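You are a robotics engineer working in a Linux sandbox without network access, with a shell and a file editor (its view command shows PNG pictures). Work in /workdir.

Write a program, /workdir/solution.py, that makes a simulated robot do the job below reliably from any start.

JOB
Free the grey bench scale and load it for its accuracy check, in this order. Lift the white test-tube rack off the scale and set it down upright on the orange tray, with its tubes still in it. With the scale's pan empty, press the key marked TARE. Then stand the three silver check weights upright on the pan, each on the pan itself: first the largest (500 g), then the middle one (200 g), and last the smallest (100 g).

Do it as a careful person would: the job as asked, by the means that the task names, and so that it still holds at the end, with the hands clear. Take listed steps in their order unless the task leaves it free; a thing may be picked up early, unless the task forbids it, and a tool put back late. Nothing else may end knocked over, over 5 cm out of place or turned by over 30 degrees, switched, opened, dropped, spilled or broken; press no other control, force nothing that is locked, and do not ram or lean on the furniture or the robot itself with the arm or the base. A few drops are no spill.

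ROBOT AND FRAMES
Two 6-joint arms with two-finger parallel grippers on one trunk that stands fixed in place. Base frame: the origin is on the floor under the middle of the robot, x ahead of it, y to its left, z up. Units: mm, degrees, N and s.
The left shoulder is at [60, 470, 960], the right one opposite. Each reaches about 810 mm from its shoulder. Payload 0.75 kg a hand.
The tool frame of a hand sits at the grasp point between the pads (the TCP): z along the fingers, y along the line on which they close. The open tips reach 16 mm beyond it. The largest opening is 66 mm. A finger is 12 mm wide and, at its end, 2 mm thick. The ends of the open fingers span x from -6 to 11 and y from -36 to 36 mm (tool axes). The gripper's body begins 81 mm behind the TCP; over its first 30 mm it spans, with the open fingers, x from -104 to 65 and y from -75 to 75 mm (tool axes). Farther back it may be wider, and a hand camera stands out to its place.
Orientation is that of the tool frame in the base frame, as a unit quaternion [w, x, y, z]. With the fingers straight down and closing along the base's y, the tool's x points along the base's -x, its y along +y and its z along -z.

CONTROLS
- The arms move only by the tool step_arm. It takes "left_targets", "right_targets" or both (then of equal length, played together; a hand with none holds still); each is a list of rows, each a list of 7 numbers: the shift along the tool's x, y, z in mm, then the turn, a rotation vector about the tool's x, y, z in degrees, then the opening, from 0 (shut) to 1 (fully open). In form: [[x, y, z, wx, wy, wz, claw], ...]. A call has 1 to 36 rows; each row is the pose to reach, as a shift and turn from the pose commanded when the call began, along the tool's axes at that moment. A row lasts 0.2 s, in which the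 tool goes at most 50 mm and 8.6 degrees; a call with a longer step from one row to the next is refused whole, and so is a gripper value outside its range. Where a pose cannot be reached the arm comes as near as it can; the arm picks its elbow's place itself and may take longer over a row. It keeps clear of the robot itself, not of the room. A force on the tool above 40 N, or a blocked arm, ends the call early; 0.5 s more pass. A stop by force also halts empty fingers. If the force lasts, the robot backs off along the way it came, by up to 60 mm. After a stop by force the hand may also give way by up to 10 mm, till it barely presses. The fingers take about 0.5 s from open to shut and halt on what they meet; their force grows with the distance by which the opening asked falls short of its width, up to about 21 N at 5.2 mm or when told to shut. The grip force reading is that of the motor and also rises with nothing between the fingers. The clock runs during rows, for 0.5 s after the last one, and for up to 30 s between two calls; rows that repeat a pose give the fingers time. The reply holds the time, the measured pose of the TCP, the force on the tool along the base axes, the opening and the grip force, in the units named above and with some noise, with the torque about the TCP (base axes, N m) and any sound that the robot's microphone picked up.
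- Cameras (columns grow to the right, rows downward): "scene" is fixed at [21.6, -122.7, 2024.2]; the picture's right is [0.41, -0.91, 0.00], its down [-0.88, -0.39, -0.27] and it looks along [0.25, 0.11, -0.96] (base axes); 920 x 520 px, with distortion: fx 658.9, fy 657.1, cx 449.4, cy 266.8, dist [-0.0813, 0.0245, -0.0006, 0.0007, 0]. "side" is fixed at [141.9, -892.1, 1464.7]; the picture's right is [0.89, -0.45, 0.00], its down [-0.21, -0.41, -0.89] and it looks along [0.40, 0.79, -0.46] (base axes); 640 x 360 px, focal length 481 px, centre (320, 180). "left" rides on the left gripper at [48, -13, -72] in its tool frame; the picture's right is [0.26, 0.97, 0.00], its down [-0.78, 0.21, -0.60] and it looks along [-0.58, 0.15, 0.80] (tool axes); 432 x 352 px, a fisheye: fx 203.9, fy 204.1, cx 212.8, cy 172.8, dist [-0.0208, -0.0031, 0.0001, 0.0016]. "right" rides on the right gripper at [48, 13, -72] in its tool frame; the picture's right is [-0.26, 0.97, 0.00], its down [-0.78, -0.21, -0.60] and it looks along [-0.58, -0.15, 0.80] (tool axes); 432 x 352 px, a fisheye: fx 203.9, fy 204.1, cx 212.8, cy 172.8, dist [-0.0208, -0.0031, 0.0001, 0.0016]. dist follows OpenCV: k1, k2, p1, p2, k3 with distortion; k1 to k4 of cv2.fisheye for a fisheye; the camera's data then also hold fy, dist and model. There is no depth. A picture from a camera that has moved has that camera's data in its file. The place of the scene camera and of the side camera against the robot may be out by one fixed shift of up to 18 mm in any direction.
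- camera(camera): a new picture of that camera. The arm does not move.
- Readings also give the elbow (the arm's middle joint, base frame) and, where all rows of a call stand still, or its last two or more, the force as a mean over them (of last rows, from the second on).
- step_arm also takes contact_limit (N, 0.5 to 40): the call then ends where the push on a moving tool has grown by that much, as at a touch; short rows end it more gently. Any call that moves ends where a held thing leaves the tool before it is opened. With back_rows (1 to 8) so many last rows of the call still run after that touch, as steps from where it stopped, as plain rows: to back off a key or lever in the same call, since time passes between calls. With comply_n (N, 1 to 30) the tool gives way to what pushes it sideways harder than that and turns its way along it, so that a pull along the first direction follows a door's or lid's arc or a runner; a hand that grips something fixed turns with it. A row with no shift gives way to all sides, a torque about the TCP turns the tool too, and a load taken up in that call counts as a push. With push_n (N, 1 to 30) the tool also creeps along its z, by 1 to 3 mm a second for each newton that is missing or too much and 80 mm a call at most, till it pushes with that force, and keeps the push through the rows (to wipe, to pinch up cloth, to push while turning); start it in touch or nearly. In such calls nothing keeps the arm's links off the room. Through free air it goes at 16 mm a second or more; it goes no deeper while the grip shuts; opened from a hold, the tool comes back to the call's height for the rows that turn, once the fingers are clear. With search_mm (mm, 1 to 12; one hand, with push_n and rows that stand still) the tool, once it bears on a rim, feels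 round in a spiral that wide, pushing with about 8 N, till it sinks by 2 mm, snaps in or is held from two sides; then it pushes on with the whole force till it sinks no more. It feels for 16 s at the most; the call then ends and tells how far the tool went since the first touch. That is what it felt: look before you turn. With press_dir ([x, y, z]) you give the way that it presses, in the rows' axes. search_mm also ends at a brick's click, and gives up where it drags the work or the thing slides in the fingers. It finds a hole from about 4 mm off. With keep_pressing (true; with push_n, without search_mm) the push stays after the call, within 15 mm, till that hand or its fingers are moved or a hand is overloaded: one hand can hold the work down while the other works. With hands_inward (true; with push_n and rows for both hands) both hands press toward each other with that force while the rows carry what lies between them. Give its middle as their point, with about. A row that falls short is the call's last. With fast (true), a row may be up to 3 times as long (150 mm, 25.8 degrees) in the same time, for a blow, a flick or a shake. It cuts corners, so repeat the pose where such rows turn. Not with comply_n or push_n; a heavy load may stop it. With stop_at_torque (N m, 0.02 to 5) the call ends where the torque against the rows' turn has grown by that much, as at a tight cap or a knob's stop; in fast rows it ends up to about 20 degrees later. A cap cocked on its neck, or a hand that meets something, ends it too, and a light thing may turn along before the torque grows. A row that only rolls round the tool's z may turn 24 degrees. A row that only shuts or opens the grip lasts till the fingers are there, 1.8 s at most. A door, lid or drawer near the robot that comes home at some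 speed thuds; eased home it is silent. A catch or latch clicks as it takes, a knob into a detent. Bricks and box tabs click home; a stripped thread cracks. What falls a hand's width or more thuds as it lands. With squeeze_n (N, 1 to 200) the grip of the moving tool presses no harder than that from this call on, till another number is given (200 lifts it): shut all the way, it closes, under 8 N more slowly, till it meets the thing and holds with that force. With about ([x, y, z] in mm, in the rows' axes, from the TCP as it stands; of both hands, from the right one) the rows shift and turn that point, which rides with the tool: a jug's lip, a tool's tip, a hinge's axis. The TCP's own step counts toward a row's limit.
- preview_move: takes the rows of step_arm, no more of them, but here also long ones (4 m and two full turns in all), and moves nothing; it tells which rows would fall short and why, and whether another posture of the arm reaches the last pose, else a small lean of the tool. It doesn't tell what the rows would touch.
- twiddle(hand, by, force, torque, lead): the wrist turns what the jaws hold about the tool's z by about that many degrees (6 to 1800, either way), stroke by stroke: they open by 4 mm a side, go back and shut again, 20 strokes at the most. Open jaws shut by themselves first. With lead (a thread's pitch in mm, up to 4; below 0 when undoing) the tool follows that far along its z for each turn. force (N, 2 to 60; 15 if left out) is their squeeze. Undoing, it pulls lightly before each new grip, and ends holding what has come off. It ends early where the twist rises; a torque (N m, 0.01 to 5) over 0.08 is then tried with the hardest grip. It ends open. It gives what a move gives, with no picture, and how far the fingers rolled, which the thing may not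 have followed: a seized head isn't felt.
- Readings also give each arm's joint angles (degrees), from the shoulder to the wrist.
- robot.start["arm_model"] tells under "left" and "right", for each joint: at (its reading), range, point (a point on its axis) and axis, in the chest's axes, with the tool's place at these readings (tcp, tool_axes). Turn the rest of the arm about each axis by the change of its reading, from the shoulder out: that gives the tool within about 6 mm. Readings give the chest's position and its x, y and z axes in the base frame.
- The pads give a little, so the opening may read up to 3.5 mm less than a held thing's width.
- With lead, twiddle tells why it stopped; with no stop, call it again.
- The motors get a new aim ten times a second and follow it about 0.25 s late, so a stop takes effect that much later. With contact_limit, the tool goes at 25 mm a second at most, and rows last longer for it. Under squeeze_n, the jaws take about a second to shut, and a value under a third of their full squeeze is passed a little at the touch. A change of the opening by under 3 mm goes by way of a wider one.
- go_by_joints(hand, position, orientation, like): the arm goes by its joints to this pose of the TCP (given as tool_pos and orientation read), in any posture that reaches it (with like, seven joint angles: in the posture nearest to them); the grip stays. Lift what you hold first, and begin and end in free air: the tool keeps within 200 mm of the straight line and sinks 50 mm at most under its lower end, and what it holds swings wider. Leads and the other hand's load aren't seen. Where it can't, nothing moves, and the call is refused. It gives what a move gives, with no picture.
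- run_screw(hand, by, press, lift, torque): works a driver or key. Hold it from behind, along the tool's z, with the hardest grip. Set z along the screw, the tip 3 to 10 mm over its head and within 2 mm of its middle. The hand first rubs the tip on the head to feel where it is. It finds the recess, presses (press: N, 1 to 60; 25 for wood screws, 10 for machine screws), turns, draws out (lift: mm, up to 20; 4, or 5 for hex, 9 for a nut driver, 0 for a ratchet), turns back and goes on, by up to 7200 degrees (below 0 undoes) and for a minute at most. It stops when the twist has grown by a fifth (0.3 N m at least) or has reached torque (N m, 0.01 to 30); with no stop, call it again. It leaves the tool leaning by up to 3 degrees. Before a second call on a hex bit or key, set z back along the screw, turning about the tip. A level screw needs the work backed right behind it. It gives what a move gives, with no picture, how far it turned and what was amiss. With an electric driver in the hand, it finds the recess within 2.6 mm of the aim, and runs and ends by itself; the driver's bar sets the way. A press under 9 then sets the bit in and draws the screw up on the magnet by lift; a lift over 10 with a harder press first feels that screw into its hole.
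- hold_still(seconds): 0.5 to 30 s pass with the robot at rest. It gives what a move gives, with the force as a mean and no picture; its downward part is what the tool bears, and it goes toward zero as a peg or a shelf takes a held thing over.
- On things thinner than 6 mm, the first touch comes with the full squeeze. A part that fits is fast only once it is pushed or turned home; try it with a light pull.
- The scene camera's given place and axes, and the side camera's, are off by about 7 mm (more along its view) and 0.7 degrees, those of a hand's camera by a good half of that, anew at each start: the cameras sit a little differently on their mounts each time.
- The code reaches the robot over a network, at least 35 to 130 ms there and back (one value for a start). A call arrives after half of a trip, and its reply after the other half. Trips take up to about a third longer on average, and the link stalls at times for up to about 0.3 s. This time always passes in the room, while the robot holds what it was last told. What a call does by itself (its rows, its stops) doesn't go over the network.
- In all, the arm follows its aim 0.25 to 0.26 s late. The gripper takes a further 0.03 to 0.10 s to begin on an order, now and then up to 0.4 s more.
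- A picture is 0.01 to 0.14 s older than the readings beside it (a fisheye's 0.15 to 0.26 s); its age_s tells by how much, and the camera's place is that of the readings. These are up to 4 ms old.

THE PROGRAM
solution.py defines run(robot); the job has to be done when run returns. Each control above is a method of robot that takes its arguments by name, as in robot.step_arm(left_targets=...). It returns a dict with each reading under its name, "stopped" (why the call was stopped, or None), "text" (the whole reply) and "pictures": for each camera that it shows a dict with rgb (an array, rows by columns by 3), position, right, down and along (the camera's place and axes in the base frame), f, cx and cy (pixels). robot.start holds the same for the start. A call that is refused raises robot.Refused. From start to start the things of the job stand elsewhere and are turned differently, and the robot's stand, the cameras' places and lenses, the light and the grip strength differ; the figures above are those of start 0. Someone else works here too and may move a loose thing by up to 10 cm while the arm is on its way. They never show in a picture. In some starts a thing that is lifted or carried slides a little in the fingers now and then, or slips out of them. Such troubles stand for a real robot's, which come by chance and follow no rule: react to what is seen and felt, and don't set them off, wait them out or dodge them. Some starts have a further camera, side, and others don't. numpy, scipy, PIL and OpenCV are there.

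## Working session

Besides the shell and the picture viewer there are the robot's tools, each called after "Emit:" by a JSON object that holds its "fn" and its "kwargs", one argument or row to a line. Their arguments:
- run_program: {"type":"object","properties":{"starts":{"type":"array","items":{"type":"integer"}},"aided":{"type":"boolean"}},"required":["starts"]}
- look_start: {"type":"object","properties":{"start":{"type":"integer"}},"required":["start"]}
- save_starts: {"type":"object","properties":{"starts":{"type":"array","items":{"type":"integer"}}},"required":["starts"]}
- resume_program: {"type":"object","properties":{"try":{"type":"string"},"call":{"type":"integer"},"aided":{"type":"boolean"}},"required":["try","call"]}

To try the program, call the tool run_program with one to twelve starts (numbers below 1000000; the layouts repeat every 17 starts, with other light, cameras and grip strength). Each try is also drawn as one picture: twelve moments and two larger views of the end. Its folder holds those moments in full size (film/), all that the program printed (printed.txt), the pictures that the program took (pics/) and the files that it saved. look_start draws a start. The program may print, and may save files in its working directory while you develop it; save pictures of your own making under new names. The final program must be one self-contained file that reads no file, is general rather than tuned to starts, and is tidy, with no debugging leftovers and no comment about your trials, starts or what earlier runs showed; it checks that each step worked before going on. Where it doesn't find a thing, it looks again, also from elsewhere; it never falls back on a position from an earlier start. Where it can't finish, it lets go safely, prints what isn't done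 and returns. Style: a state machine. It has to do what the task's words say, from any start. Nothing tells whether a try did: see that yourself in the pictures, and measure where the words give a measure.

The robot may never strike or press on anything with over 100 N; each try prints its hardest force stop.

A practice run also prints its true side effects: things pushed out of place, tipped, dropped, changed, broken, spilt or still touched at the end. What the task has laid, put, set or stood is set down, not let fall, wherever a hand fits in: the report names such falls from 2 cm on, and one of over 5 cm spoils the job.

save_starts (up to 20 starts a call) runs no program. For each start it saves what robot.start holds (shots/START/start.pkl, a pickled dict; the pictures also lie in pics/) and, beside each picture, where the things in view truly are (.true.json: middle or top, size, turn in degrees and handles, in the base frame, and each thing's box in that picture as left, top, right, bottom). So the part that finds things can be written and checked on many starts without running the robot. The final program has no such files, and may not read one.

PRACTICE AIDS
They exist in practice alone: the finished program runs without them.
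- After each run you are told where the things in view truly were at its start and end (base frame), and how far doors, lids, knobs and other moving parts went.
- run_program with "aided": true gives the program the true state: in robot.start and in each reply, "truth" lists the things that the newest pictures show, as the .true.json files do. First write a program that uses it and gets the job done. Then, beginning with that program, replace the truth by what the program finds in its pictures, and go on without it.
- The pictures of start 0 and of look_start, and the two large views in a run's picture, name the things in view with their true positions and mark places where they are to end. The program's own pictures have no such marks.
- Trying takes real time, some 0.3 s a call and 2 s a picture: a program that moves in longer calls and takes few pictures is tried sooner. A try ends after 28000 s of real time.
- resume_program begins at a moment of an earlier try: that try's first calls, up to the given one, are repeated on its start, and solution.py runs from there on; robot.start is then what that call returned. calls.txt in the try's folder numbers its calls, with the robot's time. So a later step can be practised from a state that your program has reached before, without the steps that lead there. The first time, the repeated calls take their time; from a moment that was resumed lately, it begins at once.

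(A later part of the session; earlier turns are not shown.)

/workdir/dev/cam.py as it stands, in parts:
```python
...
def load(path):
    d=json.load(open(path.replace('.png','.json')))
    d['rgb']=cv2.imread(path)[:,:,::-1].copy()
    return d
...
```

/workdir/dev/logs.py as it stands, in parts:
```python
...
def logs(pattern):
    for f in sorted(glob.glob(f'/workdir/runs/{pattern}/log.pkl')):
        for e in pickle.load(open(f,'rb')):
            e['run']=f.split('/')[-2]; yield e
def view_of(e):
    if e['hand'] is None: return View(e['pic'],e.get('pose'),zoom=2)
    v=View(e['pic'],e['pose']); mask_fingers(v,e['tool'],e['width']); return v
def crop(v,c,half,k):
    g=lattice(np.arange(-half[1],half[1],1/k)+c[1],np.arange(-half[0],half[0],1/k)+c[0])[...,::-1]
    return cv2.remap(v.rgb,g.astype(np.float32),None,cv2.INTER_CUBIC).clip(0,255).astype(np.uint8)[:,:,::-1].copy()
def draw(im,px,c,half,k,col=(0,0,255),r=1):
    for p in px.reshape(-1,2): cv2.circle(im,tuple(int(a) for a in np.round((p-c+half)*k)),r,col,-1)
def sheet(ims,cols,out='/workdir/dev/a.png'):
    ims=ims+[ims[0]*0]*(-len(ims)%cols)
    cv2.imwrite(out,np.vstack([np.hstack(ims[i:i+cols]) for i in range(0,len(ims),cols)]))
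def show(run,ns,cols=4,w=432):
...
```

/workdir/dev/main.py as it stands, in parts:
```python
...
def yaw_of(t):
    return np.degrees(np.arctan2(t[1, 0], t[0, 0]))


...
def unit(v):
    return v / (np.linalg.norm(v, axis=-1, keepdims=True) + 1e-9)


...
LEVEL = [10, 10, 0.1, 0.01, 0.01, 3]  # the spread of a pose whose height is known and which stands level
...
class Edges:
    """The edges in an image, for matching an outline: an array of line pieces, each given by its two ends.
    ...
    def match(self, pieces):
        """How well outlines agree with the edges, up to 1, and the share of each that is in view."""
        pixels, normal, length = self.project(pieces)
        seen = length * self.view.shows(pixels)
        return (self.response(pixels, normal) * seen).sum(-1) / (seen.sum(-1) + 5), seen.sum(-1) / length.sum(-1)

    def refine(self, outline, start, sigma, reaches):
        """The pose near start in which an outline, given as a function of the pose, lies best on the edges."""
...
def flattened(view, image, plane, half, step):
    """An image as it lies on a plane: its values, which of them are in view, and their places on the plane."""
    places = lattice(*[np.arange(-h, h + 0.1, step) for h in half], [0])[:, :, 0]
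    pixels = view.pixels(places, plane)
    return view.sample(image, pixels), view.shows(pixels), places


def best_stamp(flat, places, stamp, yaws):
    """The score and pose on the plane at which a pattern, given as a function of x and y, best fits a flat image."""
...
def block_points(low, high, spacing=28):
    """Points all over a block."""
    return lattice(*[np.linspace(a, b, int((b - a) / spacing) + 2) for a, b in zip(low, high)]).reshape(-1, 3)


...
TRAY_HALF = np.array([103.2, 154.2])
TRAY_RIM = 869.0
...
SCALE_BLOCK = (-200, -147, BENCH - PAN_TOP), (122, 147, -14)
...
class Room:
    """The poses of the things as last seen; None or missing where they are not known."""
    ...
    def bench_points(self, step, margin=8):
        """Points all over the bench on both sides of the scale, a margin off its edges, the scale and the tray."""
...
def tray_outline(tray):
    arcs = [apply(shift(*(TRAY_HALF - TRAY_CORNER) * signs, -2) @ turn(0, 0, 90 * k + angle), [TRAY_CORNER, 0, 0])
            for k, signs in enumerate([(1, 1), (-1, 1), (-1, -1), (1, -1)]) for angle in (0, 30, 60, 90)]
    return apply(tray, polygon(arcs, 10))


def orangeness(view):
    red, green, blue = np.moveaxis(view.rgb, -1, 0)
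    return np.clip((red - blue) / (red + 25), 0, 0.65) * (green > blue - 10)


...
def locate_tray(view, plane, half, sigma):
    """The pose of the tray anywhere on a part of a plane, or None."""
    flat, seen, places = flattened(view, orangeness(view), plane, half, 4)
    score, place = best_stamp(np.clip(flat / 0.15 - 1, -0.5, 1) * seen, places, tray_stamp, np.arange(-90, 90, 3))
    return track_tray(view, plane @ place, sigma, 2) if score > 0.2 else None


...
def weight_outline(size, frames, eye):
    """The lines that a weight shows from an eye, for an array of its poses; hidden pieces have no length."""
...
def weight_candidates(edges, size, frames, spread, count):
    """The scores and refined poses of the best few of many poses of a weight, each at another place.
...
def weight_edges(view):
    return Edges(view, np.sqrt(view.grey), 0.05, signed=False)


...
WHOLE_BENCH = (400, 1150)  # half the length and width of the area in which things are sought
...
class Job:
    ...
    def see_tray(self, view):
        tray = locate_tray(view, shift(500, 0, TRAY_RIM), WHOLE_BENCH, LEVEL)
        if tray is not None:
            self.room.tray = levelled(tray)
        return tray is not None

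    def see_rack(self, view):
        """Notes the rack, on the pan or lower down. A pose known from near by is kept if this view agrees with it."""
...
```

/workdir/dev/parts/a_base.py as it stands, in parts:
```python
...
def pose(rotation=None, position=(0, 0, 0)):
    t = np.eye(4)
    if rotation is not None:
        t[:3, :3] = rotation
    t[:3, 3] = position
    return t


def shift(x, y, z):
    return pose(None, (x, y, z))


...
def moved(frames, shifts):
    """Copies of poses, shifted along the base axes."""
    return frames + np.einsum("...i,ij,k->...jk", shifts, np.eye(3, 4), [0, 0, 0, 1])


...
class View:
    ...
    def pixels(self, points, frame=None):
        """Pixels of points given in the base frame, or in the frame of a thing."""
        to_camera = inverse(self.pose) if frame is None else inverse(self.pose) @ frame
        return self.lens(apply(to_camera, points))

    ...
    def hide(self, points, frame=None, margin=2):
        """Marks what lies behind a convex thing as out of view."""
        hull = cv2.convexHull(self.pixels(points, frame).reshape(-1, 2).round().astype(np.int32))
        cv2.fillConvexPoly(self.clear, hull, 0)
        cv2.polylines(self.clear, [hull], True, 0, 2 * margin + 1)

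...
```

View /workdir/dev/a.png

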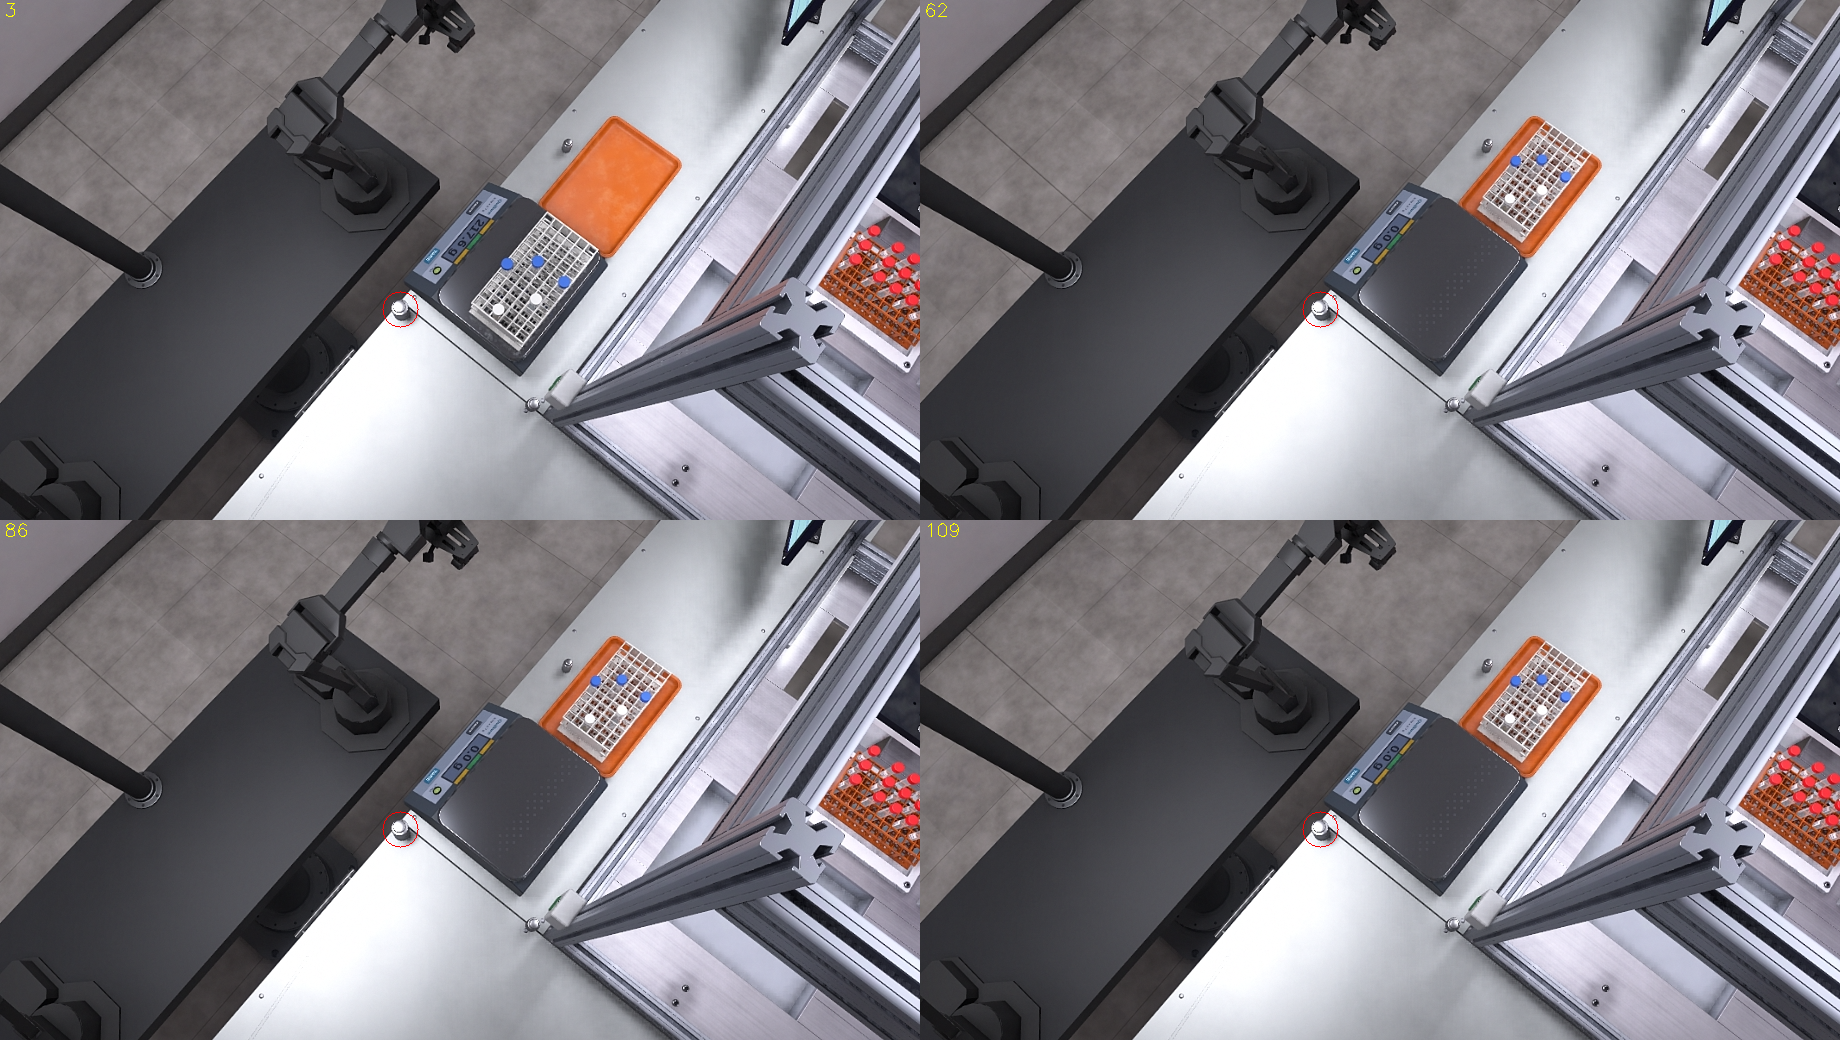

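```bash
cd /workdir; cat dev/parts/a_base.py; cat > dev/x.py <<'E'
from logs import *
ims=[]
L=list(logs('020_start44'))
room=Room(); vars(room).update(L[1]['room'])
for e in L:
    if e['hand'] is None and e['n']<160:
        v=view_of(e); 
        if e['n']>3: vars(room).update(e['room'])
        v.hide(block_points(*SCALE_BLOCK), room.pan, 0)
        edges=weight_edges(v); fr=moved(np.eye(4), room.bench_points(2.5))
        c=weight_candidates(edges,'large',fr,(2,.1,.1),6)
        print(e['n'],[(round(s,3),np.round(p[:2,3])) for s,p in c])
        if e['n'] in (3,62,86,109):
            cc=v.pixels(np.array([324,299,880.])); im=crop(v,cc,(50,50),4); ims.append(im.copy())
            draw(im,v.pixels(weight_outline('large',shift(324,299,850),v.pose[:3,3])),cc,(50,50),4); ims.append(im)
sheet(ims,4)
E
python dev/x.py
```

```text
"""Free the bench scale, tare it and load it with its three check weights."""
import contextlib
import itertools
from dataclasses import dataclass

import cv2
import numpy as np
from scipy import ndimage
from scipy.optimize import least_squares
from scipy.spatial.transform import Rotation

# ---------------------------------------------------------------- geometry
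# Poses are 4 x 4 matrices; lengths are in mm and angles in degrees.


def pose(rotation=None, position=(0, 0, 0)):
    t = np.eye(4)
    if rotation is not None:
        t[:3, :3] = rotation
    t[:3, 3] = position
    return t


def shift(x, y, z):
    return pose(None, (x, y, z))


def turn(x, y, z):
    """The turn given by a rotation vector."""
    return pose(Rotation.from_rotvec([x, y, z], degrees=True).as_matrix())


def level(x, y, z, yaw):
    return shift(x, y, z) @ turn(0, 0, yaw)


def inverse(t):
    return pose(t[:3, :3].T, -t[:3, :3].T @ t[:3, 3])


def apply(t, points):
    return np.asarray(points, float) @ t[:3, :3].T + t[:3, 3]


def carried(frames, points):
    """The points as each of an array of poses carries them."""
    flat = points.reshape(-1, 3) @ np.swapaxes(frames[..., :3, :3], -1, -2) + frames[..., None, :3, 3]
    return flat.reshape(frames.shape[:-2] + points.shape)


def moved(frames, shifts):
    """Copies of poses, shifted along the base axes."""
    return frames + np.einsum("...i,ij,k->...jk", shifts, np.eye(3, 4), [0, 0, 0, 1])


def twist(t):
    """A pose as shift and rotation vector."""
    return np.r_[t[:3, 3], Rotation.from_matrix(t[:3, :3]).as_rotvec(degrees=True)]


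def untwist(v):
    return shift(*v[:3]) @ turn(*v[3:])


def gap(a, b):
    """Distance and angle between two poses."""
    v = twist(inverse(a) @ b)
    return np.linalg.norm(v[:3]), np.linalg.norm(v[3:])


def yaw_of(t):
    return np.degrees(np.arctan2(t[1, 0], t[0, 0]))


def levelled(t):
    return level(*t[:3, 3], yaw_of(t))


def tilt_of(t):
    return np.degrees(np.arccos(np.clip(t[2, 2], -1, 1)))


def wrap(angle, period=360):
    return (angle + period / 2) % period - period / 2


def unit(v):
    return v / (np.linalg.norm(v, axis=-1, keepdims=True) + 1e-9)


def lattice(*axes):
    """All combinations of the given coordinates, as an array of points."""
    return np.stack(np.meshgrid(*axes, indexing="ij"), -1).astype(float)


# ---------------------------------------------------------------- pictures


class View:
    """A picture with its lens and the pose of its camera."""

    def __init__(self, picture, camera_pose=None, zoom=1):
        self.fisheye = picture.get("model") == "fisheye"
        self.rgb = cv2.resize(picture["rgb"], None, fx=zoom, fy=zoom, interpolation=cv2.INTER_CUBIC).astype(np.float32)
        self.grey = self.rgb.mean(2)
        self.focal = zoom * np.array([picture["f"], picture.get("fy", picture["f"])])
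        self.centre = zoom * np.array([picture["cx"], picture["cy"]]) + (zoom - 1) / 2
        self.dist = np.array(picture.get("dist", [0.0] * 5), float)
        axes = np.array([picture["right"], picture["down"], picture["along"]]).T
        stated = pose(Rotation.from_matrix(axes).as_matrix(), picture["position"])
        self.pose = stated if camera_pose is None else camera_pose
        self.clear = np.ones(self.grey.shape, np.float32)
        if self.fisheye:
            rows, cols = np.indices(self.grey.shape)
            self.clear[np.hypot(cols - self.centre[0], rows - self.centre[1]) > self.focal[0]] = 0

    def lens(self, points):
        """Pixels of points given in the camera's own frame."""
        xy, z, k = points[..., :2], points[..., 2:], self.dist
        if self.fisheye:
            r = np.linalg.norm(xy, axis=-1, keepdims=True) + 1e-9
            a = np.minimum(np.arctan2(r, z), 1.5)
            s = a * a
            xy = xy / r * a * (1 + s * (k[0] + s * (k[1] + s * (k[2] + s * k[3]))))
        else:
            xy = np.clip(xy / np.maximum(z, 1e-3), -1.6, 1.6)
            s = (xy * xy).sum(-1, keepdims=True)
            cross = 2 * xy.prod(-1, keepdims=True)
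            xy = (xy * (1 + s * (k[0] + s * (k[1] + s * k[4])))
                  + cross * k[[2, 3]] + (s + 2 * xy * xy) * k[[3, 2]])
        return xy * self.focal + self.centre

    def pixels(self, points, frame=None):
        """Pixels of points given in the base frame, or in the frame of a thing."""
        to_camera = inverse(self.pose) if frame is None else inverse(self.pose) @ frame
        return self.lens(apply(to_camera, points))

    def sample(self, image, pixels):
        """Values of an image at pixels; zero outside it."""
        flat = pixels.reshape(-1, 2).astype(np.float32)
        padded = np.resize(flat, (len(flat) // 1024 + 1, 1024, 2))
        values = cv2.remap(image, padded, None, cv2.INTER_LINEAR)
        return values.reshape(-1, *image.shape[2:])[:len(flat)].reshape(pixels.shape[:-1] + image.shape[2:])

    def hide(self, points, frame=None, margin=2):
        """Marks what lies behind a convex thing as out of view."""
        hull = cv2.convexHull(self.pixels(points, frame).reshape(-1, 2).round().astype(np.int32))
        cv2.fillConvexPoly(self.clear, hull, 0)
        cv2.polylines(self.clear, [hull], True, 0, 2 * margin + 1)

    def shows(self, pixels):
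        return self.sample(self.clear, pixels) > 0.99


LEVEL = [10, 10, 0.1, 0.01, 0.01, 3]  # the spread of a pose whose height is known and which stands level


def fit_pose(residuals, start, sigma):
    """The pose near start with the least residuals; sigma holds the spread of its six parts."""
    sigma = np.array(sigma, float)

    def cost(v):
        return np.r_[residuals(start @ untwist(v * sigma)), v]

    return start @ untwist(least_squares(cost, np.zeros(6), loss="soft_l1", max_nfev=15).x * sigma)


def normals(view, frame, points, tangents):
    """Unit normals, in the picture, of lines that pass through points."""
    along = unit(view.pixels(points + tangents, frame) - view.pixels(points, frame))
    return along[..., ::-1] * [1, -1]


class Edges:
    """The edges in an image, for matching an outline: an array of line pieces, each given by its two ends.

    Where the edges are signed, the brighter side lies to the left of each piece."""

    def __init__(self, view, image, faint, signed=True):
        self.view, self.power = view, 1 if signed else 2
        dx, dy = (ndimage.gaussian_filter(image, 0.7, order=order) / faint for order in ((0, 1), (1, 0)))
        steep = np.hypot(dx, dy) + 1e-6
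        sharp = np.maximum(steep - 0.9 * cv2.GaussianBlur(steep, (0, 0), 2.5), 0)  # soft shadows drop out
        field = ((dx + 1j * dy) / steep) ** self.power * sharp / (sharp + 1)
        self.field = cv2.GaussianBlur(np.dstack([field.real, field.imag]).astype(np.float32), (0, 0), 0.7)

    def project(self, pieces):
        """Middles, unit normals and lengths of line pieces in the picture."""
        ends = self.view.pixels(pieces)
        along = ends[..., 1, :] - ends[..., 0, :]
        return ends.mean(-2), unit(along)[..., ::-1] * [1, -1], np.linalg.norm(along, axis=-1)

    def response(self, pixels, normal):
        wanted = (normal @ [1, 1j]) ** self.power
        field = self.view.sample(self.field, pixels)
        return field[..., 0] * wanted.real + field[..., 1] * wanted.imag

    def match(self, pieces):
        """How well outlines agree with the edges, up to 1, and the share of each that is in view."""
        pixels, normal, length = self.project(pieces)
        seen = length * self.view.shows(pixels)
        return (self.response(pixels, normal) * seen).sum(-1) / (seen.sum(-1) + 5), seen.sum(-1) / length.sum(-1)

    def refine(self, outline, start, sigma, reaches):
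        """The pose near start in which an outline, given as a function of the pose, lies best on the edges."""
        frame = start
        for reach in reaches:
            pieces = apply(inverse(frame), outline(frame))
            pixels, normal, length = self.project(apply(frame, pieces))
            offsets = np.linspace(-1, 1, 33)[:, None]
            tries = pixels + reach * offsets[..., None] * normal
            response = self.response(tries, normal)
            best = (response * (1 - 0.25 * offsets ** 2)).argmax(0), np.arange(len(pixels))
            weight = 3 * np.maximum(response[best], 0) * self.view.shows(tries).all(0) * np.sqrt(np.minimum(length / 6, 1))
            frame = fit_pose(lambda t: ((self.project(apply(t, pieces))[0] - tries[best]) * normal).sum(1) * weight,
                             start, sigma)
        return frame


def polygon(corners, step):
    """The outline through corners and back to the first, in pieces no longer than step."""
    corners = np.array(corners, float)
    points = np.concatenate([np.linspace(a, b, int(np.ceil(np.linalg.norm(b - a) / step)), endpoint=False)
                             for a, b in zip(corners, np.roll(corners, -1, 0))])
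    return np.stack([points, np.roll(points, -1, 0)], 1)


def rectangle(x0, x1, y0, y1, z, step):
    """The outline of a bright rectangle."""
    return polygon([(x0, y0, z), (x1, y0, z), (x1, y1, z), (x0, y1, z)], step)


def flattened(view, image, plane, half, step):
    """An image as it lies on a plane: its values, which of them are in view, and their places on the plane."""
    places = lattice(*[np.arange(-h, h + 0.1, step) for h in half], [0])[:, :, 0]
    pixels = view.pixels(places, plane)
    return view.sample(image, pixels), view.shows(pixels), places


def best_stamp(flat, places, stamp, yaws):
    """The score and pose on the plane at which a pattern, given as a function of x and y, best fits a flat image."""
    step = places[1, 0, 0] - places[0, 0, 0]
    patch = lattice(*[np.arange(-int(200 / step), int(200 / step) + 1) * step] * 2, [0])[:, :, 0]
    found = []
    for yaw in yaws:
        kernel = stamp(*np.abs(apply(turn(0, 0, -yaw), patch)[..., :2]).transpose(2, 0, 1)).astype(np.float32)
        scores = cv2.filter2D(flat.astype(np.float32), -1, kernel / np.abs(kernel).sum(), borderType=cv2.BORDER_CONSTANT)
        found.append((scores.max(), level(*places.reshape(-1, 3)[scores.argmax()], yaw)))
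    return max(found, key=lambda f: f[0])
3 [(np.float64(0.392), array([324., 299.])), (np.float64(0.106), array([661., 320.])), (np.float64(0.134), array([376., 813.])), (np.float64(0.121), array([331., 337.])), (np.float64(0.116), array([673., 911.])), (np.float64(0.107), array([675., 628.]))]
7 [(np.float64(0.394), array([324., 299.])), (np.float64(0.126), array([662., 320.])), (np.float64(0.135), array([376., 813.])), (np.float64(0.117), array([673., 911.])), (np.float64(0.119), array([331., 337.])), (np.float64(0.107), array([465., 652.]))]
44 [(np.float64(0.396), array([324., 299.])), (np.float64(0.116), array([662., 320.])), (np.float64(0.117), array([673., 911.])), (np.float64(0.119), array([331., 337.])), (np.float64(0.103), array([ 672., 1098.])), (np.float64(0.126), array([392., 650.]))]
62 [(np.float64(0.393), array([324., 299.])), (np.float64(0.114), array([662., 320.])), (np.float64(0.134), array([376., 813.])), (np.float64(0.108), array([673., 911.])), (np.float64(0.115), array([331., 337.])), (np.float64(0.101), array([675., 628.]))]
63 [(np.float64(0.377), array([325., 299.])), (np.float64(0.102), array([661., 321.])), (np.float64(0.129), array([376., 813.])), (np.float64(0.111), array([673., 911.])), (np.float64(0.116), array([331., 337.])), (np.float64(0.098), array([675., 628.]))]
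86 [(np.float64(0.391), array([324., 299.])), (np.float64(0.112), array([662., 320.])), (np.float64(0.131), array([376., 813.])), (np.float64(0.111), array([ 672., 1097.])), (np.float64(0.115), array([331., 337.])), (np.float64(0.108), array([673., 911.]))]
87 [(np.float64(0.389), array([324., 299.])), (np.float64(0.13), array([662., 320.])), (np.float64(0.132), array([376., 813.])), (np.float64(0.114), array([673., 911.])), (np.float64(0.113), array([331., 337.])), (np.float64(0.014), array([588., 655.]))]
109 [(np.float64(0.393), array([324., 299.])), (np.float64(0.118), array([662., 320.])), (np.float64(0.138), array([376., 813.])), (np.float64(0.12), array([673., 911.])), (np.float64(0.12), array([331., 337.])), (np.float64(0.1), array([675., 628.]))]
110 [(np.float64(0.393), array([324., 299.])), (np.float64(0.135), array([376., 813.])), (np.float64(0.114), array([662., 320.])), (np.float64(0.113), array([673., 911.])), (np.float64(0.11), array([331., 337.])), (np.float64(-0.007), array([587., 655.]))]
136 [(np.float64(0.386), array([324., 299.])), (np.float64(0.102), array([661., 320.])), (np.float64(0.126), array([376., 813.])), (np.float64(0.116), array([331., 337.])), (np.float64(0.116), array([673., 911.])), (np.float64(0.094), array([675., 628.]))]
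137 [(np.float64(0.386), array([324., 299.])), (np.float64(0.103), array([661., 320.])), (np.float64(0.129), array([376., 813.])), (np.float64(0.116), array([331., 337.])), (np.float64(0.119), array([674., 911.])), (np.float64(0.109), array([590., 339.]))]
154 [(np.float64(0.388), array([324., 299.])), (np.float64(0.103), array([661., 321.])), (np.float64(0.129), array([376., 813.])), (np.float64(0.118), array([331., 337.])), (np.float64(0.119), array([673., 911.])), (np.float64(0.089), array([626., 390.]))]
155 [(np.float64(0.382), array([324., 299.])), (np.float64(0.104), array([661., 320.])), (np.float64(0.131), array([376., 813.])), (np.float64(0.118), array([673., 911.])), (np.float64(0.116), array([331., 337.])), (np.float64(0.097), array([626., 363.]))]
```

```bash
cd /workdir; cat dev/parts/c_rack.py; cat > dev/x.py <<'E'
from logs import *
L=list(logs('020_start44'))
snap=pickle.load(open('/workdir/runs/020_start44/snap.pkl','rb'))
job=pickle.loads(snap[59][1])
for e in L:
    if e['hand'] is None and 60<e['n']<160:
        v=view_of(e); vars(job.room).update(e['room'])
        flat, seen, places = flattened(v, orangeness(v), shift(500, 0, TRAY_RIM), WHOLE_BENCH, 4)
        score, place = best_stamp(np.clip(flat / 0.15 - 1, -0.5, 1) * seen, places, tray_stamp, np.arange(-90, 90, 3))
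        place=shift(500, 0, TRAY_RIM)@place
        edges = Edges(v, orangeness(v), 0.015)
        tray = edges.refine(tray_outline, place, LEVEL, [14, 7, 3])
        runs = np.abs(unit(np.diff(tray_outline(np.eye(4)), axis=1)[:, 0]))
        agreement, share = np.transpose([edges.match(tray_outline(tray)[runs[:, axis] > 0.5]) for axis in (0, 1)])
        print(e['n'],job.see_tray(v),job.see_rack(v),round(score,2),place[:3,3],yaw_of(place),tray[:3,3],yaw_of(tray),np.round(agreement*100),e['room']['tray'][:3,3],yaw_of(e['room']['tray']))
E
python dev/x.py
```

```text
# ---------------------------------------------------------------- the rack
# Its frame lies in the middle of the top deck, with y along its length.

RACK_PITCH = np.array([20.8, 19.83])
RACK_CELLS = np.array([6, 12])
RACK_HALF = RACK_PITCH * RACK_CELLS / 2
RACK_HEIGHT = 70.0


def deck_bars(margin=0):
    """Middles and directions of the bar pieces between the crossings of the top deck."""
    middles, tangents = [], []
    for axis in (0, 1):
        lines = [np.arange(-n / 2 - margin, n / 2 + margin + 0.1) for n in RACK_CELLS]
        lines[axis] = lines[axis][:-1] + 0.5
        xy = lattice(*lines).reshape(-1, 2) * RACK_PITCH
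        middles.append(np.c_[xy, np.zeros(len(xy))])
        tangents.append(np.tile(np.eye(3)[axis], (len(xy), 1)))
    return np.concatenate(middles), np.concatenate(tangents)


def find_bars(view, rack, middles, tangents, reach):
    """Looks across each bar piece for a bright line: gives its place, its contrast and if it is in view."""
    across = np.cross(tangents, [0, 0, 1])
    offsets = np.arange(-reach - 4, reach + 4.1, 0.25)
    points = (middles[:, None, None] + across[:, None, None] * offsets[:, None, None]
              + tangents[:, None, None] * np.linspace(-6, 6, 7)[:, None])
    pixels = view.pixels(points, rack)
    profile = ndimage.gaussian_filter1d(view.sample(view.grey, pixels).mean(2), 2, axis=1)
    ridge = profile[:, 16:-16] - np.maximum(profile[:, 2:-30], profile[:, 30:-2])
    best = ridge.argmax(1)
    contrast = ridge.max(1) * (best > 0) * (best < ridge.shape[1] - 1)
    width = np.abs(((pixels[:, -1, 3] - pixels[:, 0, 3]) * normals(view, rack, middles, tangents)).sum(1))
    seen = view.shows(pixels[:, 12:-12:4]).all((1, 2)) & (width / np.ptp(offsets) > 0.3)
    return middles + across * offsets[16 + best, None], contrast, seen


def align_deck(view, start, sigma, reaches):
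    """Refines a pose of the rack on the bars of its top deck."""
    rack, (middles, tangents) = start, deck_bars()
    for reach in reaches:
        found, contrast, seen = find_bars(view, rack, middles, tangents, reach)
        weight = np.clip(contrast / 20, 0, 1) * seen / 0.4
        pixels, normal = view.pixels(found, rack), normals(view, rack, found, tangents)
        rack = fit_pose(lambda t: ((view.pixels(middles, t) - pixels) * normal).sum(1) * weight, start, sigma)
    return rack


def deck_ridges(view, rack, half):
    """Points of bright lines in the plane of the top deck: those along y, and those along x."""
    plane = lattice(np.arange(-half[0], half[0]), np.arange(-half[1], half[1]), [0])[:, :, 0]
    pixels = view.pixels(plane, rack)
    flat = view.sample(view.grey, pixels)
    seen = ndimage.minimum_filter(view.shows(pixels), 9, mode="constant")
    for axis in (0, 1):
        smooth = ndimage.gaussian_filter(flat, np.roll([0.7, 2.5], axis))
        ridge = (smooth - np.maximum(np.roll(smooth, 4, axis), np.roll(smooth, -4, axis))) * seen
        crest = (ridge == ndimage.maximum_filter1d(ridge, 7, axis)) & (ridge > 5)
        crest &= np.indices(crest.shape)[1 - axis] % 4 == 0
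        yield plane[crest], np.minimum(ridge[crest], 30)


def lock_on_grid(view, rack, lean, rise):
    """Poses near a guess in which the bright lines repeat best with the pitch of the deck, each after its score."""
    eye = apply(inverse(rack), view.pose[:3, 3])
    leans = np.linspace(-lean, lean, 2 * int(lean / 1.5) + 1)
    turns = Rotation.from_rotvec(lattice(leans, leans, leans).reshape(-1, 3), degrees=True).as_matrix()
    heights = np.arange(max(eye[2] - rise, 50), max(eye[2] + rise, 50) + 1, 3.0)
    waves = []
    for axis, (points, weight) in enumerate(deck_ridges(view, rack, RACK_HALF + 25)):
        rays = np.einsum("tij,pj->tip", turns, points - eye)
        slope = (-2 * np.pi / RACK_PITCH[axis] * rays[:, axis] / rays[:, 2]).astype(np.float32)
        waves.append(np.stack([np.cos(slope * np.float32(h)) @ weight + 1j * (np.sin(slope * np.float32(h)) @ weight)
                               for h in heights], 1))
    power = (np.abs(waves[0]) * np.abs(waves[1])).reshape(*[len(leans)] * 3, -1)
    peaks = np.flatnonzero(power == ndimage.maximum_filter(power, 3))
    for peak in peaks[np.argsort(-power.flat[peaks])[:3]]:
        t, h = divmod(peak, len(heights))
        xy = np.array([-np.angle(wave[t, h]) for wave in waves]) / (2 * np.pi) * RACK_PITCH
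        xy += np.round((eye[:2] - xy) / RACK_PITCH) * RACK_PITCH
        yield power.flat[peak], rack @ shift(*eye) @ pose(turns[t].T) @ shift(*-xy, -heights[h])


def count_cells(view, rack, reach):
    """Moves a pose by whole cells till its outline is the deck's; gives its score and the pose."""
    middles, tangents = deck_bars(reach + 1)
    _, contrast, seen = find_bars(view, rack, middles, tangents, 1.5)
    evidence = (np.clip(contrast / 16, 0, 1) - 0.4) * seen
    steps = lattice(*[np.arange(-reach, reach + 1)] * 2).reshape(-1, 2) * RACK_PITCH
    scores = (np.abs(middles[None, :, :2] - steps[:, None]) < RACK_HALF + 1).all(2) @ evidence
    return scores.max(), rack @ shift(*steps[scores.argmax()], 0)


def deck_evidence(view, rack):
    """The share of the deck's bars in view that show where a pose has them."""
    _, contrast, seen = find_bars(view, rack, *deck_bars(), 1.2)
    return (np.clip(contrast / 12, 0, 1) * seen).sum() / (seen.sum() + 3)


def deck_candidates(view, guesses, lean, rise):
    locks = sorted((lock for guess in guesses for lock in lock_on_grid(view, guess, lean, rise)), key=lambda lock: -lock[0])
    return [align_deck(view, rack, [10, 10, 10, 3, 3, 3], [4, 2.5]) for _, rack in locks[:2 + int(len(guesses) ** 0.6)]]


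def locate_rack(view, guesses, lean, rise):
    """The pose of the rack in a hand's picture, some degrees and cells off one of some guesses, or None."""
    found = [count_cells(view, rack, 6) for rack in deck_candidates(view, guesses, lean, rise)]
    score, rack = max(found, key=lambda f: f[0])
    rack = align_deck(view, rack, [10, 10, 10, 3, 3, 3], [3, 2])
    return rack if score > 11 and deck_evidence(view, rack) > 0.58 else None


def search_rack(view, guess, pivot):
    """The pose of a rack that may have dropped from a guess, and swung and tilted far about a pivot; or None."""
    arm = shift(*apply(inverse(guess), pivot)[:2], 0)
    for angles in ((range(-60, 61, 12), [0], [0]), (range(-48, 49, 12), range(-24, 25, 12), (-10, 0, 10))):
        swings = [turn(0, 0, yaw) @ turn(tilt, 0, 0) @ turn(0, roll, 0) for yaw, tilt, roll in itertools.product(*angles)]
        rack = locate_rack(view, [guess @ arm @ swing @ inverse(arm) for swing in swings], 6, 57)
        if rack is not None:
            return rack
    return None


def track_rack(view, guess, tool):
    """The pose of the rack whose end at the tool is within half a cell of a guess, or None."""
    end = (inverse(guess) @ tool)[:3, 3] * [1, 1, 0]
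    found = [align_deck(view, guess, [3, 3, 3, 1, 1, 1], [5, 3, 2])]
    for rack in deck_candidates(view, [guess], 7.5, 12):
        cells = np.round((apply(inverse(rack) @ guess, end) - end)[:2] / RACK_PITCH)
        found.append(rack @ shift(*cells * RACK_PITCH, 0))
    evidence = np.array([deck_evidence(view, rack) for rack in found])
    evidence[0] += 0.1
    return found[evidence.argmax()] if evidence.max() > 0.58 else None


def rack_stamp(x, y):
    on_bar = np.maximum(np.cos(2 * np.pi * x / RACK_PITCH[0]), np.cos(2 * np.pi * y / RACK_PITCH[1])) > 0.8
    outside = np.maximum(x - RACK_HALF[0], y - RACK_HALF[1])
    return np.select([outside < 2, outside < 24], [on_bar - 0.4, -0.1 * on_bar])


def sight_rack(view, planes, half):
    """The pose of a rack seen from afar, with its deck on one of some level planes, or None."""
    lines = np.clip(cv2.morphologyEx(view.grey, cv2.MORPH_TOPHAT, np.ones((7, 7))), 0, 40)
    found = []
    for plane in planes:
        flat, seen, places = flattened(view, lines, plane, half, 2.5)
        score, place = best_stamp(flat * seen, places, rack_stamp, np.arange(-90, 90, 2))
        found.append((score, plane @ place))
    score, rack = count_cells(view, align_deck(view, max(found, key=lambda f: f[0])[1], LEVEL, [3, 2]), 2)
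    return levelled(align_deck(view, rack, LEVEL, [2])) if score > 25 else None
62 False True 0.49 [500. 830. 869.] 0.0 [500.1 828.2 869. ] 0.22536599832467705 [22. 75.] [499.4 830.2 869. ] 0.4284544585093835
63 False True 0.49 [500. 830. 869.] 0.0 [500.1 828.3 869. ] 0.2205849304778827 [22. 75.] [499.4 830.2 869. ] 0.4284544585093835
86 False True 0.49 [500. 830. 869.] 0.0 [500.  828.4 869. ] 0.21305411892233475 [21. 75.] [499.9 830.  869. ] -0.11210911213425372
87 False True 0.49 [500. 830. 869.] 0.0 [500.1 828.4 869. ] 0.22253551699188331 [21. 75.] [499.9 830.  869. ] -0.11210911213425372
109 False True 0.49 [500. 830. 869.] 0.0 [500.1 828.4 869. ] 0.22054258658449852 [22. 75.] [500.2 829.9 868.9] -0.0464544350624271
110 False True 0.49 [500. 830. 869.] 0.0 [500.1 828.3 869. ] 0.22901254568275148 [22. 75.] [500.2 829.9 868.9] -0.0464544350624271
136 False True 0.49 [500. 830. 869.] 0.0 [500.  828.5 869. ] 0.23458883581355142 [21. 76.] [500.5 830.5 869. ] -0.08356390460407392
137 False True 0.49 [500. 830. 869.] 0.0 [500.  828.5 869. ] 0.22727463204207138 [21. 76.] [500.5 830.5 869. ] -0.08356390460407392
154 False True 0.49 [500. 830. 869.] 0.0 [500.  828.4 869. ] 0.2188334166046876 [21. 76.] [500.3 830.4 868.9] -0.04727103487527289
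155 False True 0.49 [500. 830. 869.] 0.0 [500.  828.5 869. ] 0.21956561562058122 [21. 76.] [500.3 830.4 868.9] -0.04727103487527289
```

```bash
cd /workdir; cat > dev/x.py <<'E'
from logs import *
L=list(logs('020_start40'))
for e in L[:7]:
    v=view_of(e); R=e['room']
    if e['hand'] is None:
        t=locate_tray(v, shift(500, 0, TRAY_RIM), WHOLE_BENCH, LEVEL)
    elif R['tray'] is not None:
        t=locate_tray(v, R['tray'], TRAY_HALF + 70, [10, 10, 10, 4, 4, 4])
    print(e['n'],e['tag'],e['hand'],None if t is None else (t[:3,3],yaw_of(t)),None if R['tray'] is None else R['tray'][:3,3])
show('020_start40',[e['n'] for e in L[:8]])
E
python dev/x.py; cat runs/020_start40/trace.txt; cat dev/parts/e_hand.py
```

```text
3 survey None (array([490.7, 190.7, 869. ]), np.float64(-0.06494632948628035)) None
6 take_rack left None [490.7 190.7 869. ]
9 survey None (array([490.7, 190.7, 869. ]), np.float64(-0.07166159244028618)) [490.7 190.7 869. ]
11 take_rack left (array([495. , 189.8, 870.6]), np.float64(2.921665787384004)) [490.7 190.7 869. ]
13 take_rack None (array([490.7, 190.7, 869. ]), np.float64(-0.06843460398434487)) [490.7 190.7 869. ]
16 take_rack right (array([573.6, 200. , 902.1]), np.float64(-89.83194735649133)) [490.7 190.7 869. ]
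19 take_rack right None [490.7 190.7 869. ]
survey@0 take_rack@3 recover@8 survey@8 take_rack@9 take_rack@13 take_rack@16 carry_rack@41 recover@44 survey@44 take_rack@47 carry_rack@73 carry_rack@77 pass_rack@78 carry_rack@120 set_rack@128 survey@148 press_tare@151 survey@166 take_weight@169 carry_weight@184 set_weight@192 survey@202 take_weight@206 recover@210 survey@211 take_weight@215 carry_weight@228 set_weight@235 survey@242 take_weight@246 carry_weight@262 set_weight@272 survey@279
[('tray', 0.7), ('scale', 0.6), ('rack 62', 0.9), ('rack 25', 0.9), ('rack 62', 1.2), ('rack 25', 1.3), ('rack 62', 0.7), ('rack 25', 1.1), ('key', 1.5), ('large', 1.6), ('middle', 1.7), ('small', 1.9)]

STAGE = 60.0  # how far a load is carried between checks of the grip


class Trouble(Exception):
    """A step did not work."""


class Link:
    """The robot, the newest readings that it gave, and the sounds that it has heard."""

    def __init__(self, robot):
        self.robot, self.readings, self.sounds = robot, robot.start, ""

    def step(self, name, rows):
        """Plays rows on one arm; tells why they were stopped, if they were."""
        try:
            self.readings = self.robot.step_arm(**{name + "_targets": rows})
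        except self.robot.Refused as refusal:
            raise Trouble(f"a move of the {name} hand was refused: {refusal}") from refusal
        self.sounds += str(self.readings.get("heard") or "")
        return self.readings["stopped"]

    def picture(self, camera):
        return self.robot.camera(camera=camera)["pictures"][camera]


@dataclass
class Load:
    """What a hand holds."""

    name: str
    block: tuple  # two corners of the block that it fills
    held: np.ndarray  # its pose in the tool frame
    refuge: np.ndarray  # a pose in which it can be put down if all else fails
    troubles: int = 0


class Hand:
    """One arm with its gripper and camera. Its poses are the readings, corrected by what it has seen."""

    def __init__(self, link, name):
        self.link, self.name = link, name
        start = link.robot.start
        self.base = np.add(start["chest position"], start["arm_model"][name]["point"][1])
        self.shoulder = self.base  # where the arm stands as the scene camera has it
        self.bias = np.zeros(6)  # true joint angles less their readings
        self.sightings = {}
        self.glance = None  # the joints at the last picture
        self.load = None
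        self.opening = FULL_OPENING  # how far the fingers were last opened
        self.aim, self.claw, self.sag = self.joints, 1.0, JOINT_SAG
        self.stated_mount = inverse(reading_pose(start, name)) @ View(start["pictures"][name]).pose
        self.mount, self.mount_quality = calibrate_mount(start["pictures"][name], self.stated_mount, self.width)

    @property
    def joints(self):
        mirror = np.array([-1, 1, 1, -1, 1, -1]) if self.name == "left" else 1
        coarse = np.delete(self.link.readings[self.name + "_joint angles"], 2) * mirror
        fine = backward(self.base, reading_pose(self.link.readings, self.name))
        return fine if np.abs(fine - coarse).max() < 2 else coarse

    @property
    def width(self):
        return self.link.readings[self.name + "_grip_width"]

    @property
    def tool(self):
        return forward(self.shoulder, self.joints + self.bias)[0]

    def points(self):
        """Points all over the hand and its load, in the tool frame."""
        points = hand_points(self.width)
        return np.r_[points, apply(self.load.held, block_points(*self.load.block, 35))] if self.load else points

    def solve(self, tool):
        """The joint readings at which the tool is at a pose."""
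        return backward(self.shoulder, tool) - self.bias

    def send(self, aims, claws):
        """Plays joint aims as rows."""
        while len(aims):
            steps = inverse(forward(self.base, self.aim)[0]) @ forward(self.base, np.array(aims[:36]))[0]
            rows = [[*map(float, twist(step)), float(claw)] for step, claw in zip(steps, claws)]
            rows = list(itertools.takewhile(lambda row: np.linalg.norm(row[3:6]) < 160, rows))
            stopped = self.link.step(self.name, rows)
            self.aim, self.claw = aims[len(rows) - 1], rows[-1][6]
            aims, claws = aims[len(rows):], claws[len(rows):]
            if stopped or np.abs(self.joints - self.aim).max() > 6:
                self.aim = self.joints - self.sag
                raise Trouble(f"the {self.name} hand {stopped or 'fell short'}")

    def follow(self, tools, speed):
        """Moves through tool poses at so many mm a second, leading each joint by its friction and sag."""
        path = np.vstack([self.joints, self.solve(tools)])
        if np.isnan(path).any():
            raise Trouble(f"the {self.name} hand cannot reach that far")
        trail = path[0] - self.aim
        self.sag = np.clip(self.sag, trail - 1.3 * JOINT_FRICTION, trail + 1.3 * JOINT_FRICTION)
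        low, high = np.minimum(trail, self.sag - JOINT_FRICTION), np.maximum(trail, self.sag + JOINT_FRICTION)
        lengths = [max(distance, 6.5 * angle) + 1e-6 for distance, angle in map(gap, [self.tool, *tools], tools)]
        way = np.r_[0, np.cumsum(lengths)]
        phase = np.linspace(0, 1, int(way[-1] * 1.5 / (0.2 * speed)) + 2)
        eased = way[-1] * phase ** 2 * (3 - 2 * phase)
        path = np.stack([np.interp(eased, way, column) for column in path.T], 1)
        aims = []
        for last, q in zip(path, path[1:]):
            trail = np.clip(trail - 1.2 * (q - last), low, high)
            aims.append(np.clip(q - trail, *(JOINT_RANGE + [1, -1]).T))
        self.send(aims + aims[-1:], [self.claw] * len(path))

    def carry(self, tools, speed):
        """Follows tool poses in short stages, and halts if the load slips."""
        width = self.width
        way = np.cumsum([gap(a, b)[0] for a, b in zip([self.tool, *tools], tools)]) // STAGE
        for stage in np.unique(way):
            self.follow(tools[way == stage], speed)
            if abs(self.width - width) > 3:
                raise Trouble(f"the load of the {self.name} hand slipped")

    def move(self, goal, speed=100):
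        """Moves straight to a pose."""
        here = self.tool
        step = twist(inverse(here) @ goal)
        count = int(max(np.linalg.norm(step[:3]) / 10, np.linalg.norm(step[3:]) / 3)) + 1
        self.follow(np.array([here @ untwist(step * k / count) for k in range(1, count + 1)]), speed)

    def settle(self, goal, tolerance=1.0, speed=60):
        """Moves to a pose and corrects what the soft joints leave over."""
        for _ in range(6):
            self.move(goal, speed)
            distance, angle = gap(self.tool, goal)
            if distance < tolerance and angle < tolerance:
                break

    def grip(self, opening, rows=3):
        """Opens or shuts the fingers to so many mm."""
        self.opening = opening or self.opening
        if self.claw == opening / FULL_OPENING:
            return
        claws = np.linspace(self.claw, opening / FULL_OPENING, rows + 1)[1:]
        self.send([self.aim] * (rows + 2), [*claws, claws[-1], claws[-1]])

    def feel(self, direction, reach):
        """Creeps along a direction till the hand stays behind; tells whether it did within reach."""
        for _ in range(int(reach / 3)):
            before = self.tool
            self.move(shift(*3 * np.array(direction)) @ before, 20)
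            if (self.tool - before)[:3, 3] @ direction < 1.2:
                return True
        return False

    def look(self, zoom=1):
        picture = self.link.picture(self.name)
        if self.mount_quality < 0.95 and self.claw > 0.5:
            mount, quality = calibrate_mount(picture, self.stated_mount, self.width)
            if quality > self.mount_quality:
                self.mount, self.mount_quality = mount, quality
        self.glance = self.joints
        view = View(picture, self.tool @ self.mount, zoom)
        mask_fingers(view, self.tool, self.width)
        return view

    def learn(self, name, seen, known, spread):
        """Corrects the readings from a thing in the last picture whose pose is known to a spread; gives its pose after that."""
        relative = inverse(forward(self.shoulder, self.glance + self.bias)[0]) @ seen
        sightings = self.sightings | {name: (self.glance, relative, inverse(known), np.array(spread))}

        def misfit(v):
            shoulder = self.base + [*v[6:], 0]
            errors = [twist(reference @ forward(shoulder, joints + v[:6])[0] @ thing) / sigma
                      for joints, thing, reference, sigma in sightings.values()]
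            astray = forward(self.base, self.glance + v[:6])[0] - forward(self.base, self.glance)[0]
            return np.concatenate(errors + [v / [1.5, 0.8, 0.8, 3, 2.5, 4, 15, 15], astray[:3, 3] / 7])

        fit = least_squares(misfit, np.r_[self.bias, (self.shoulder - self.base)[:2]], loss="soft_l1", f_scale=2)
        if np.abs(fit.fun).max() > 12:
            raise Trouble(f"what the {self.name} hand sees does not agree with its readings")
        self.sightings, self.bias, self.shoulder = sightings, fit.x[:6], self.base + [*fit.x[6:], 0]
        return forward(self.shoulder, self.glance + self.bias)[0] @ relative
```

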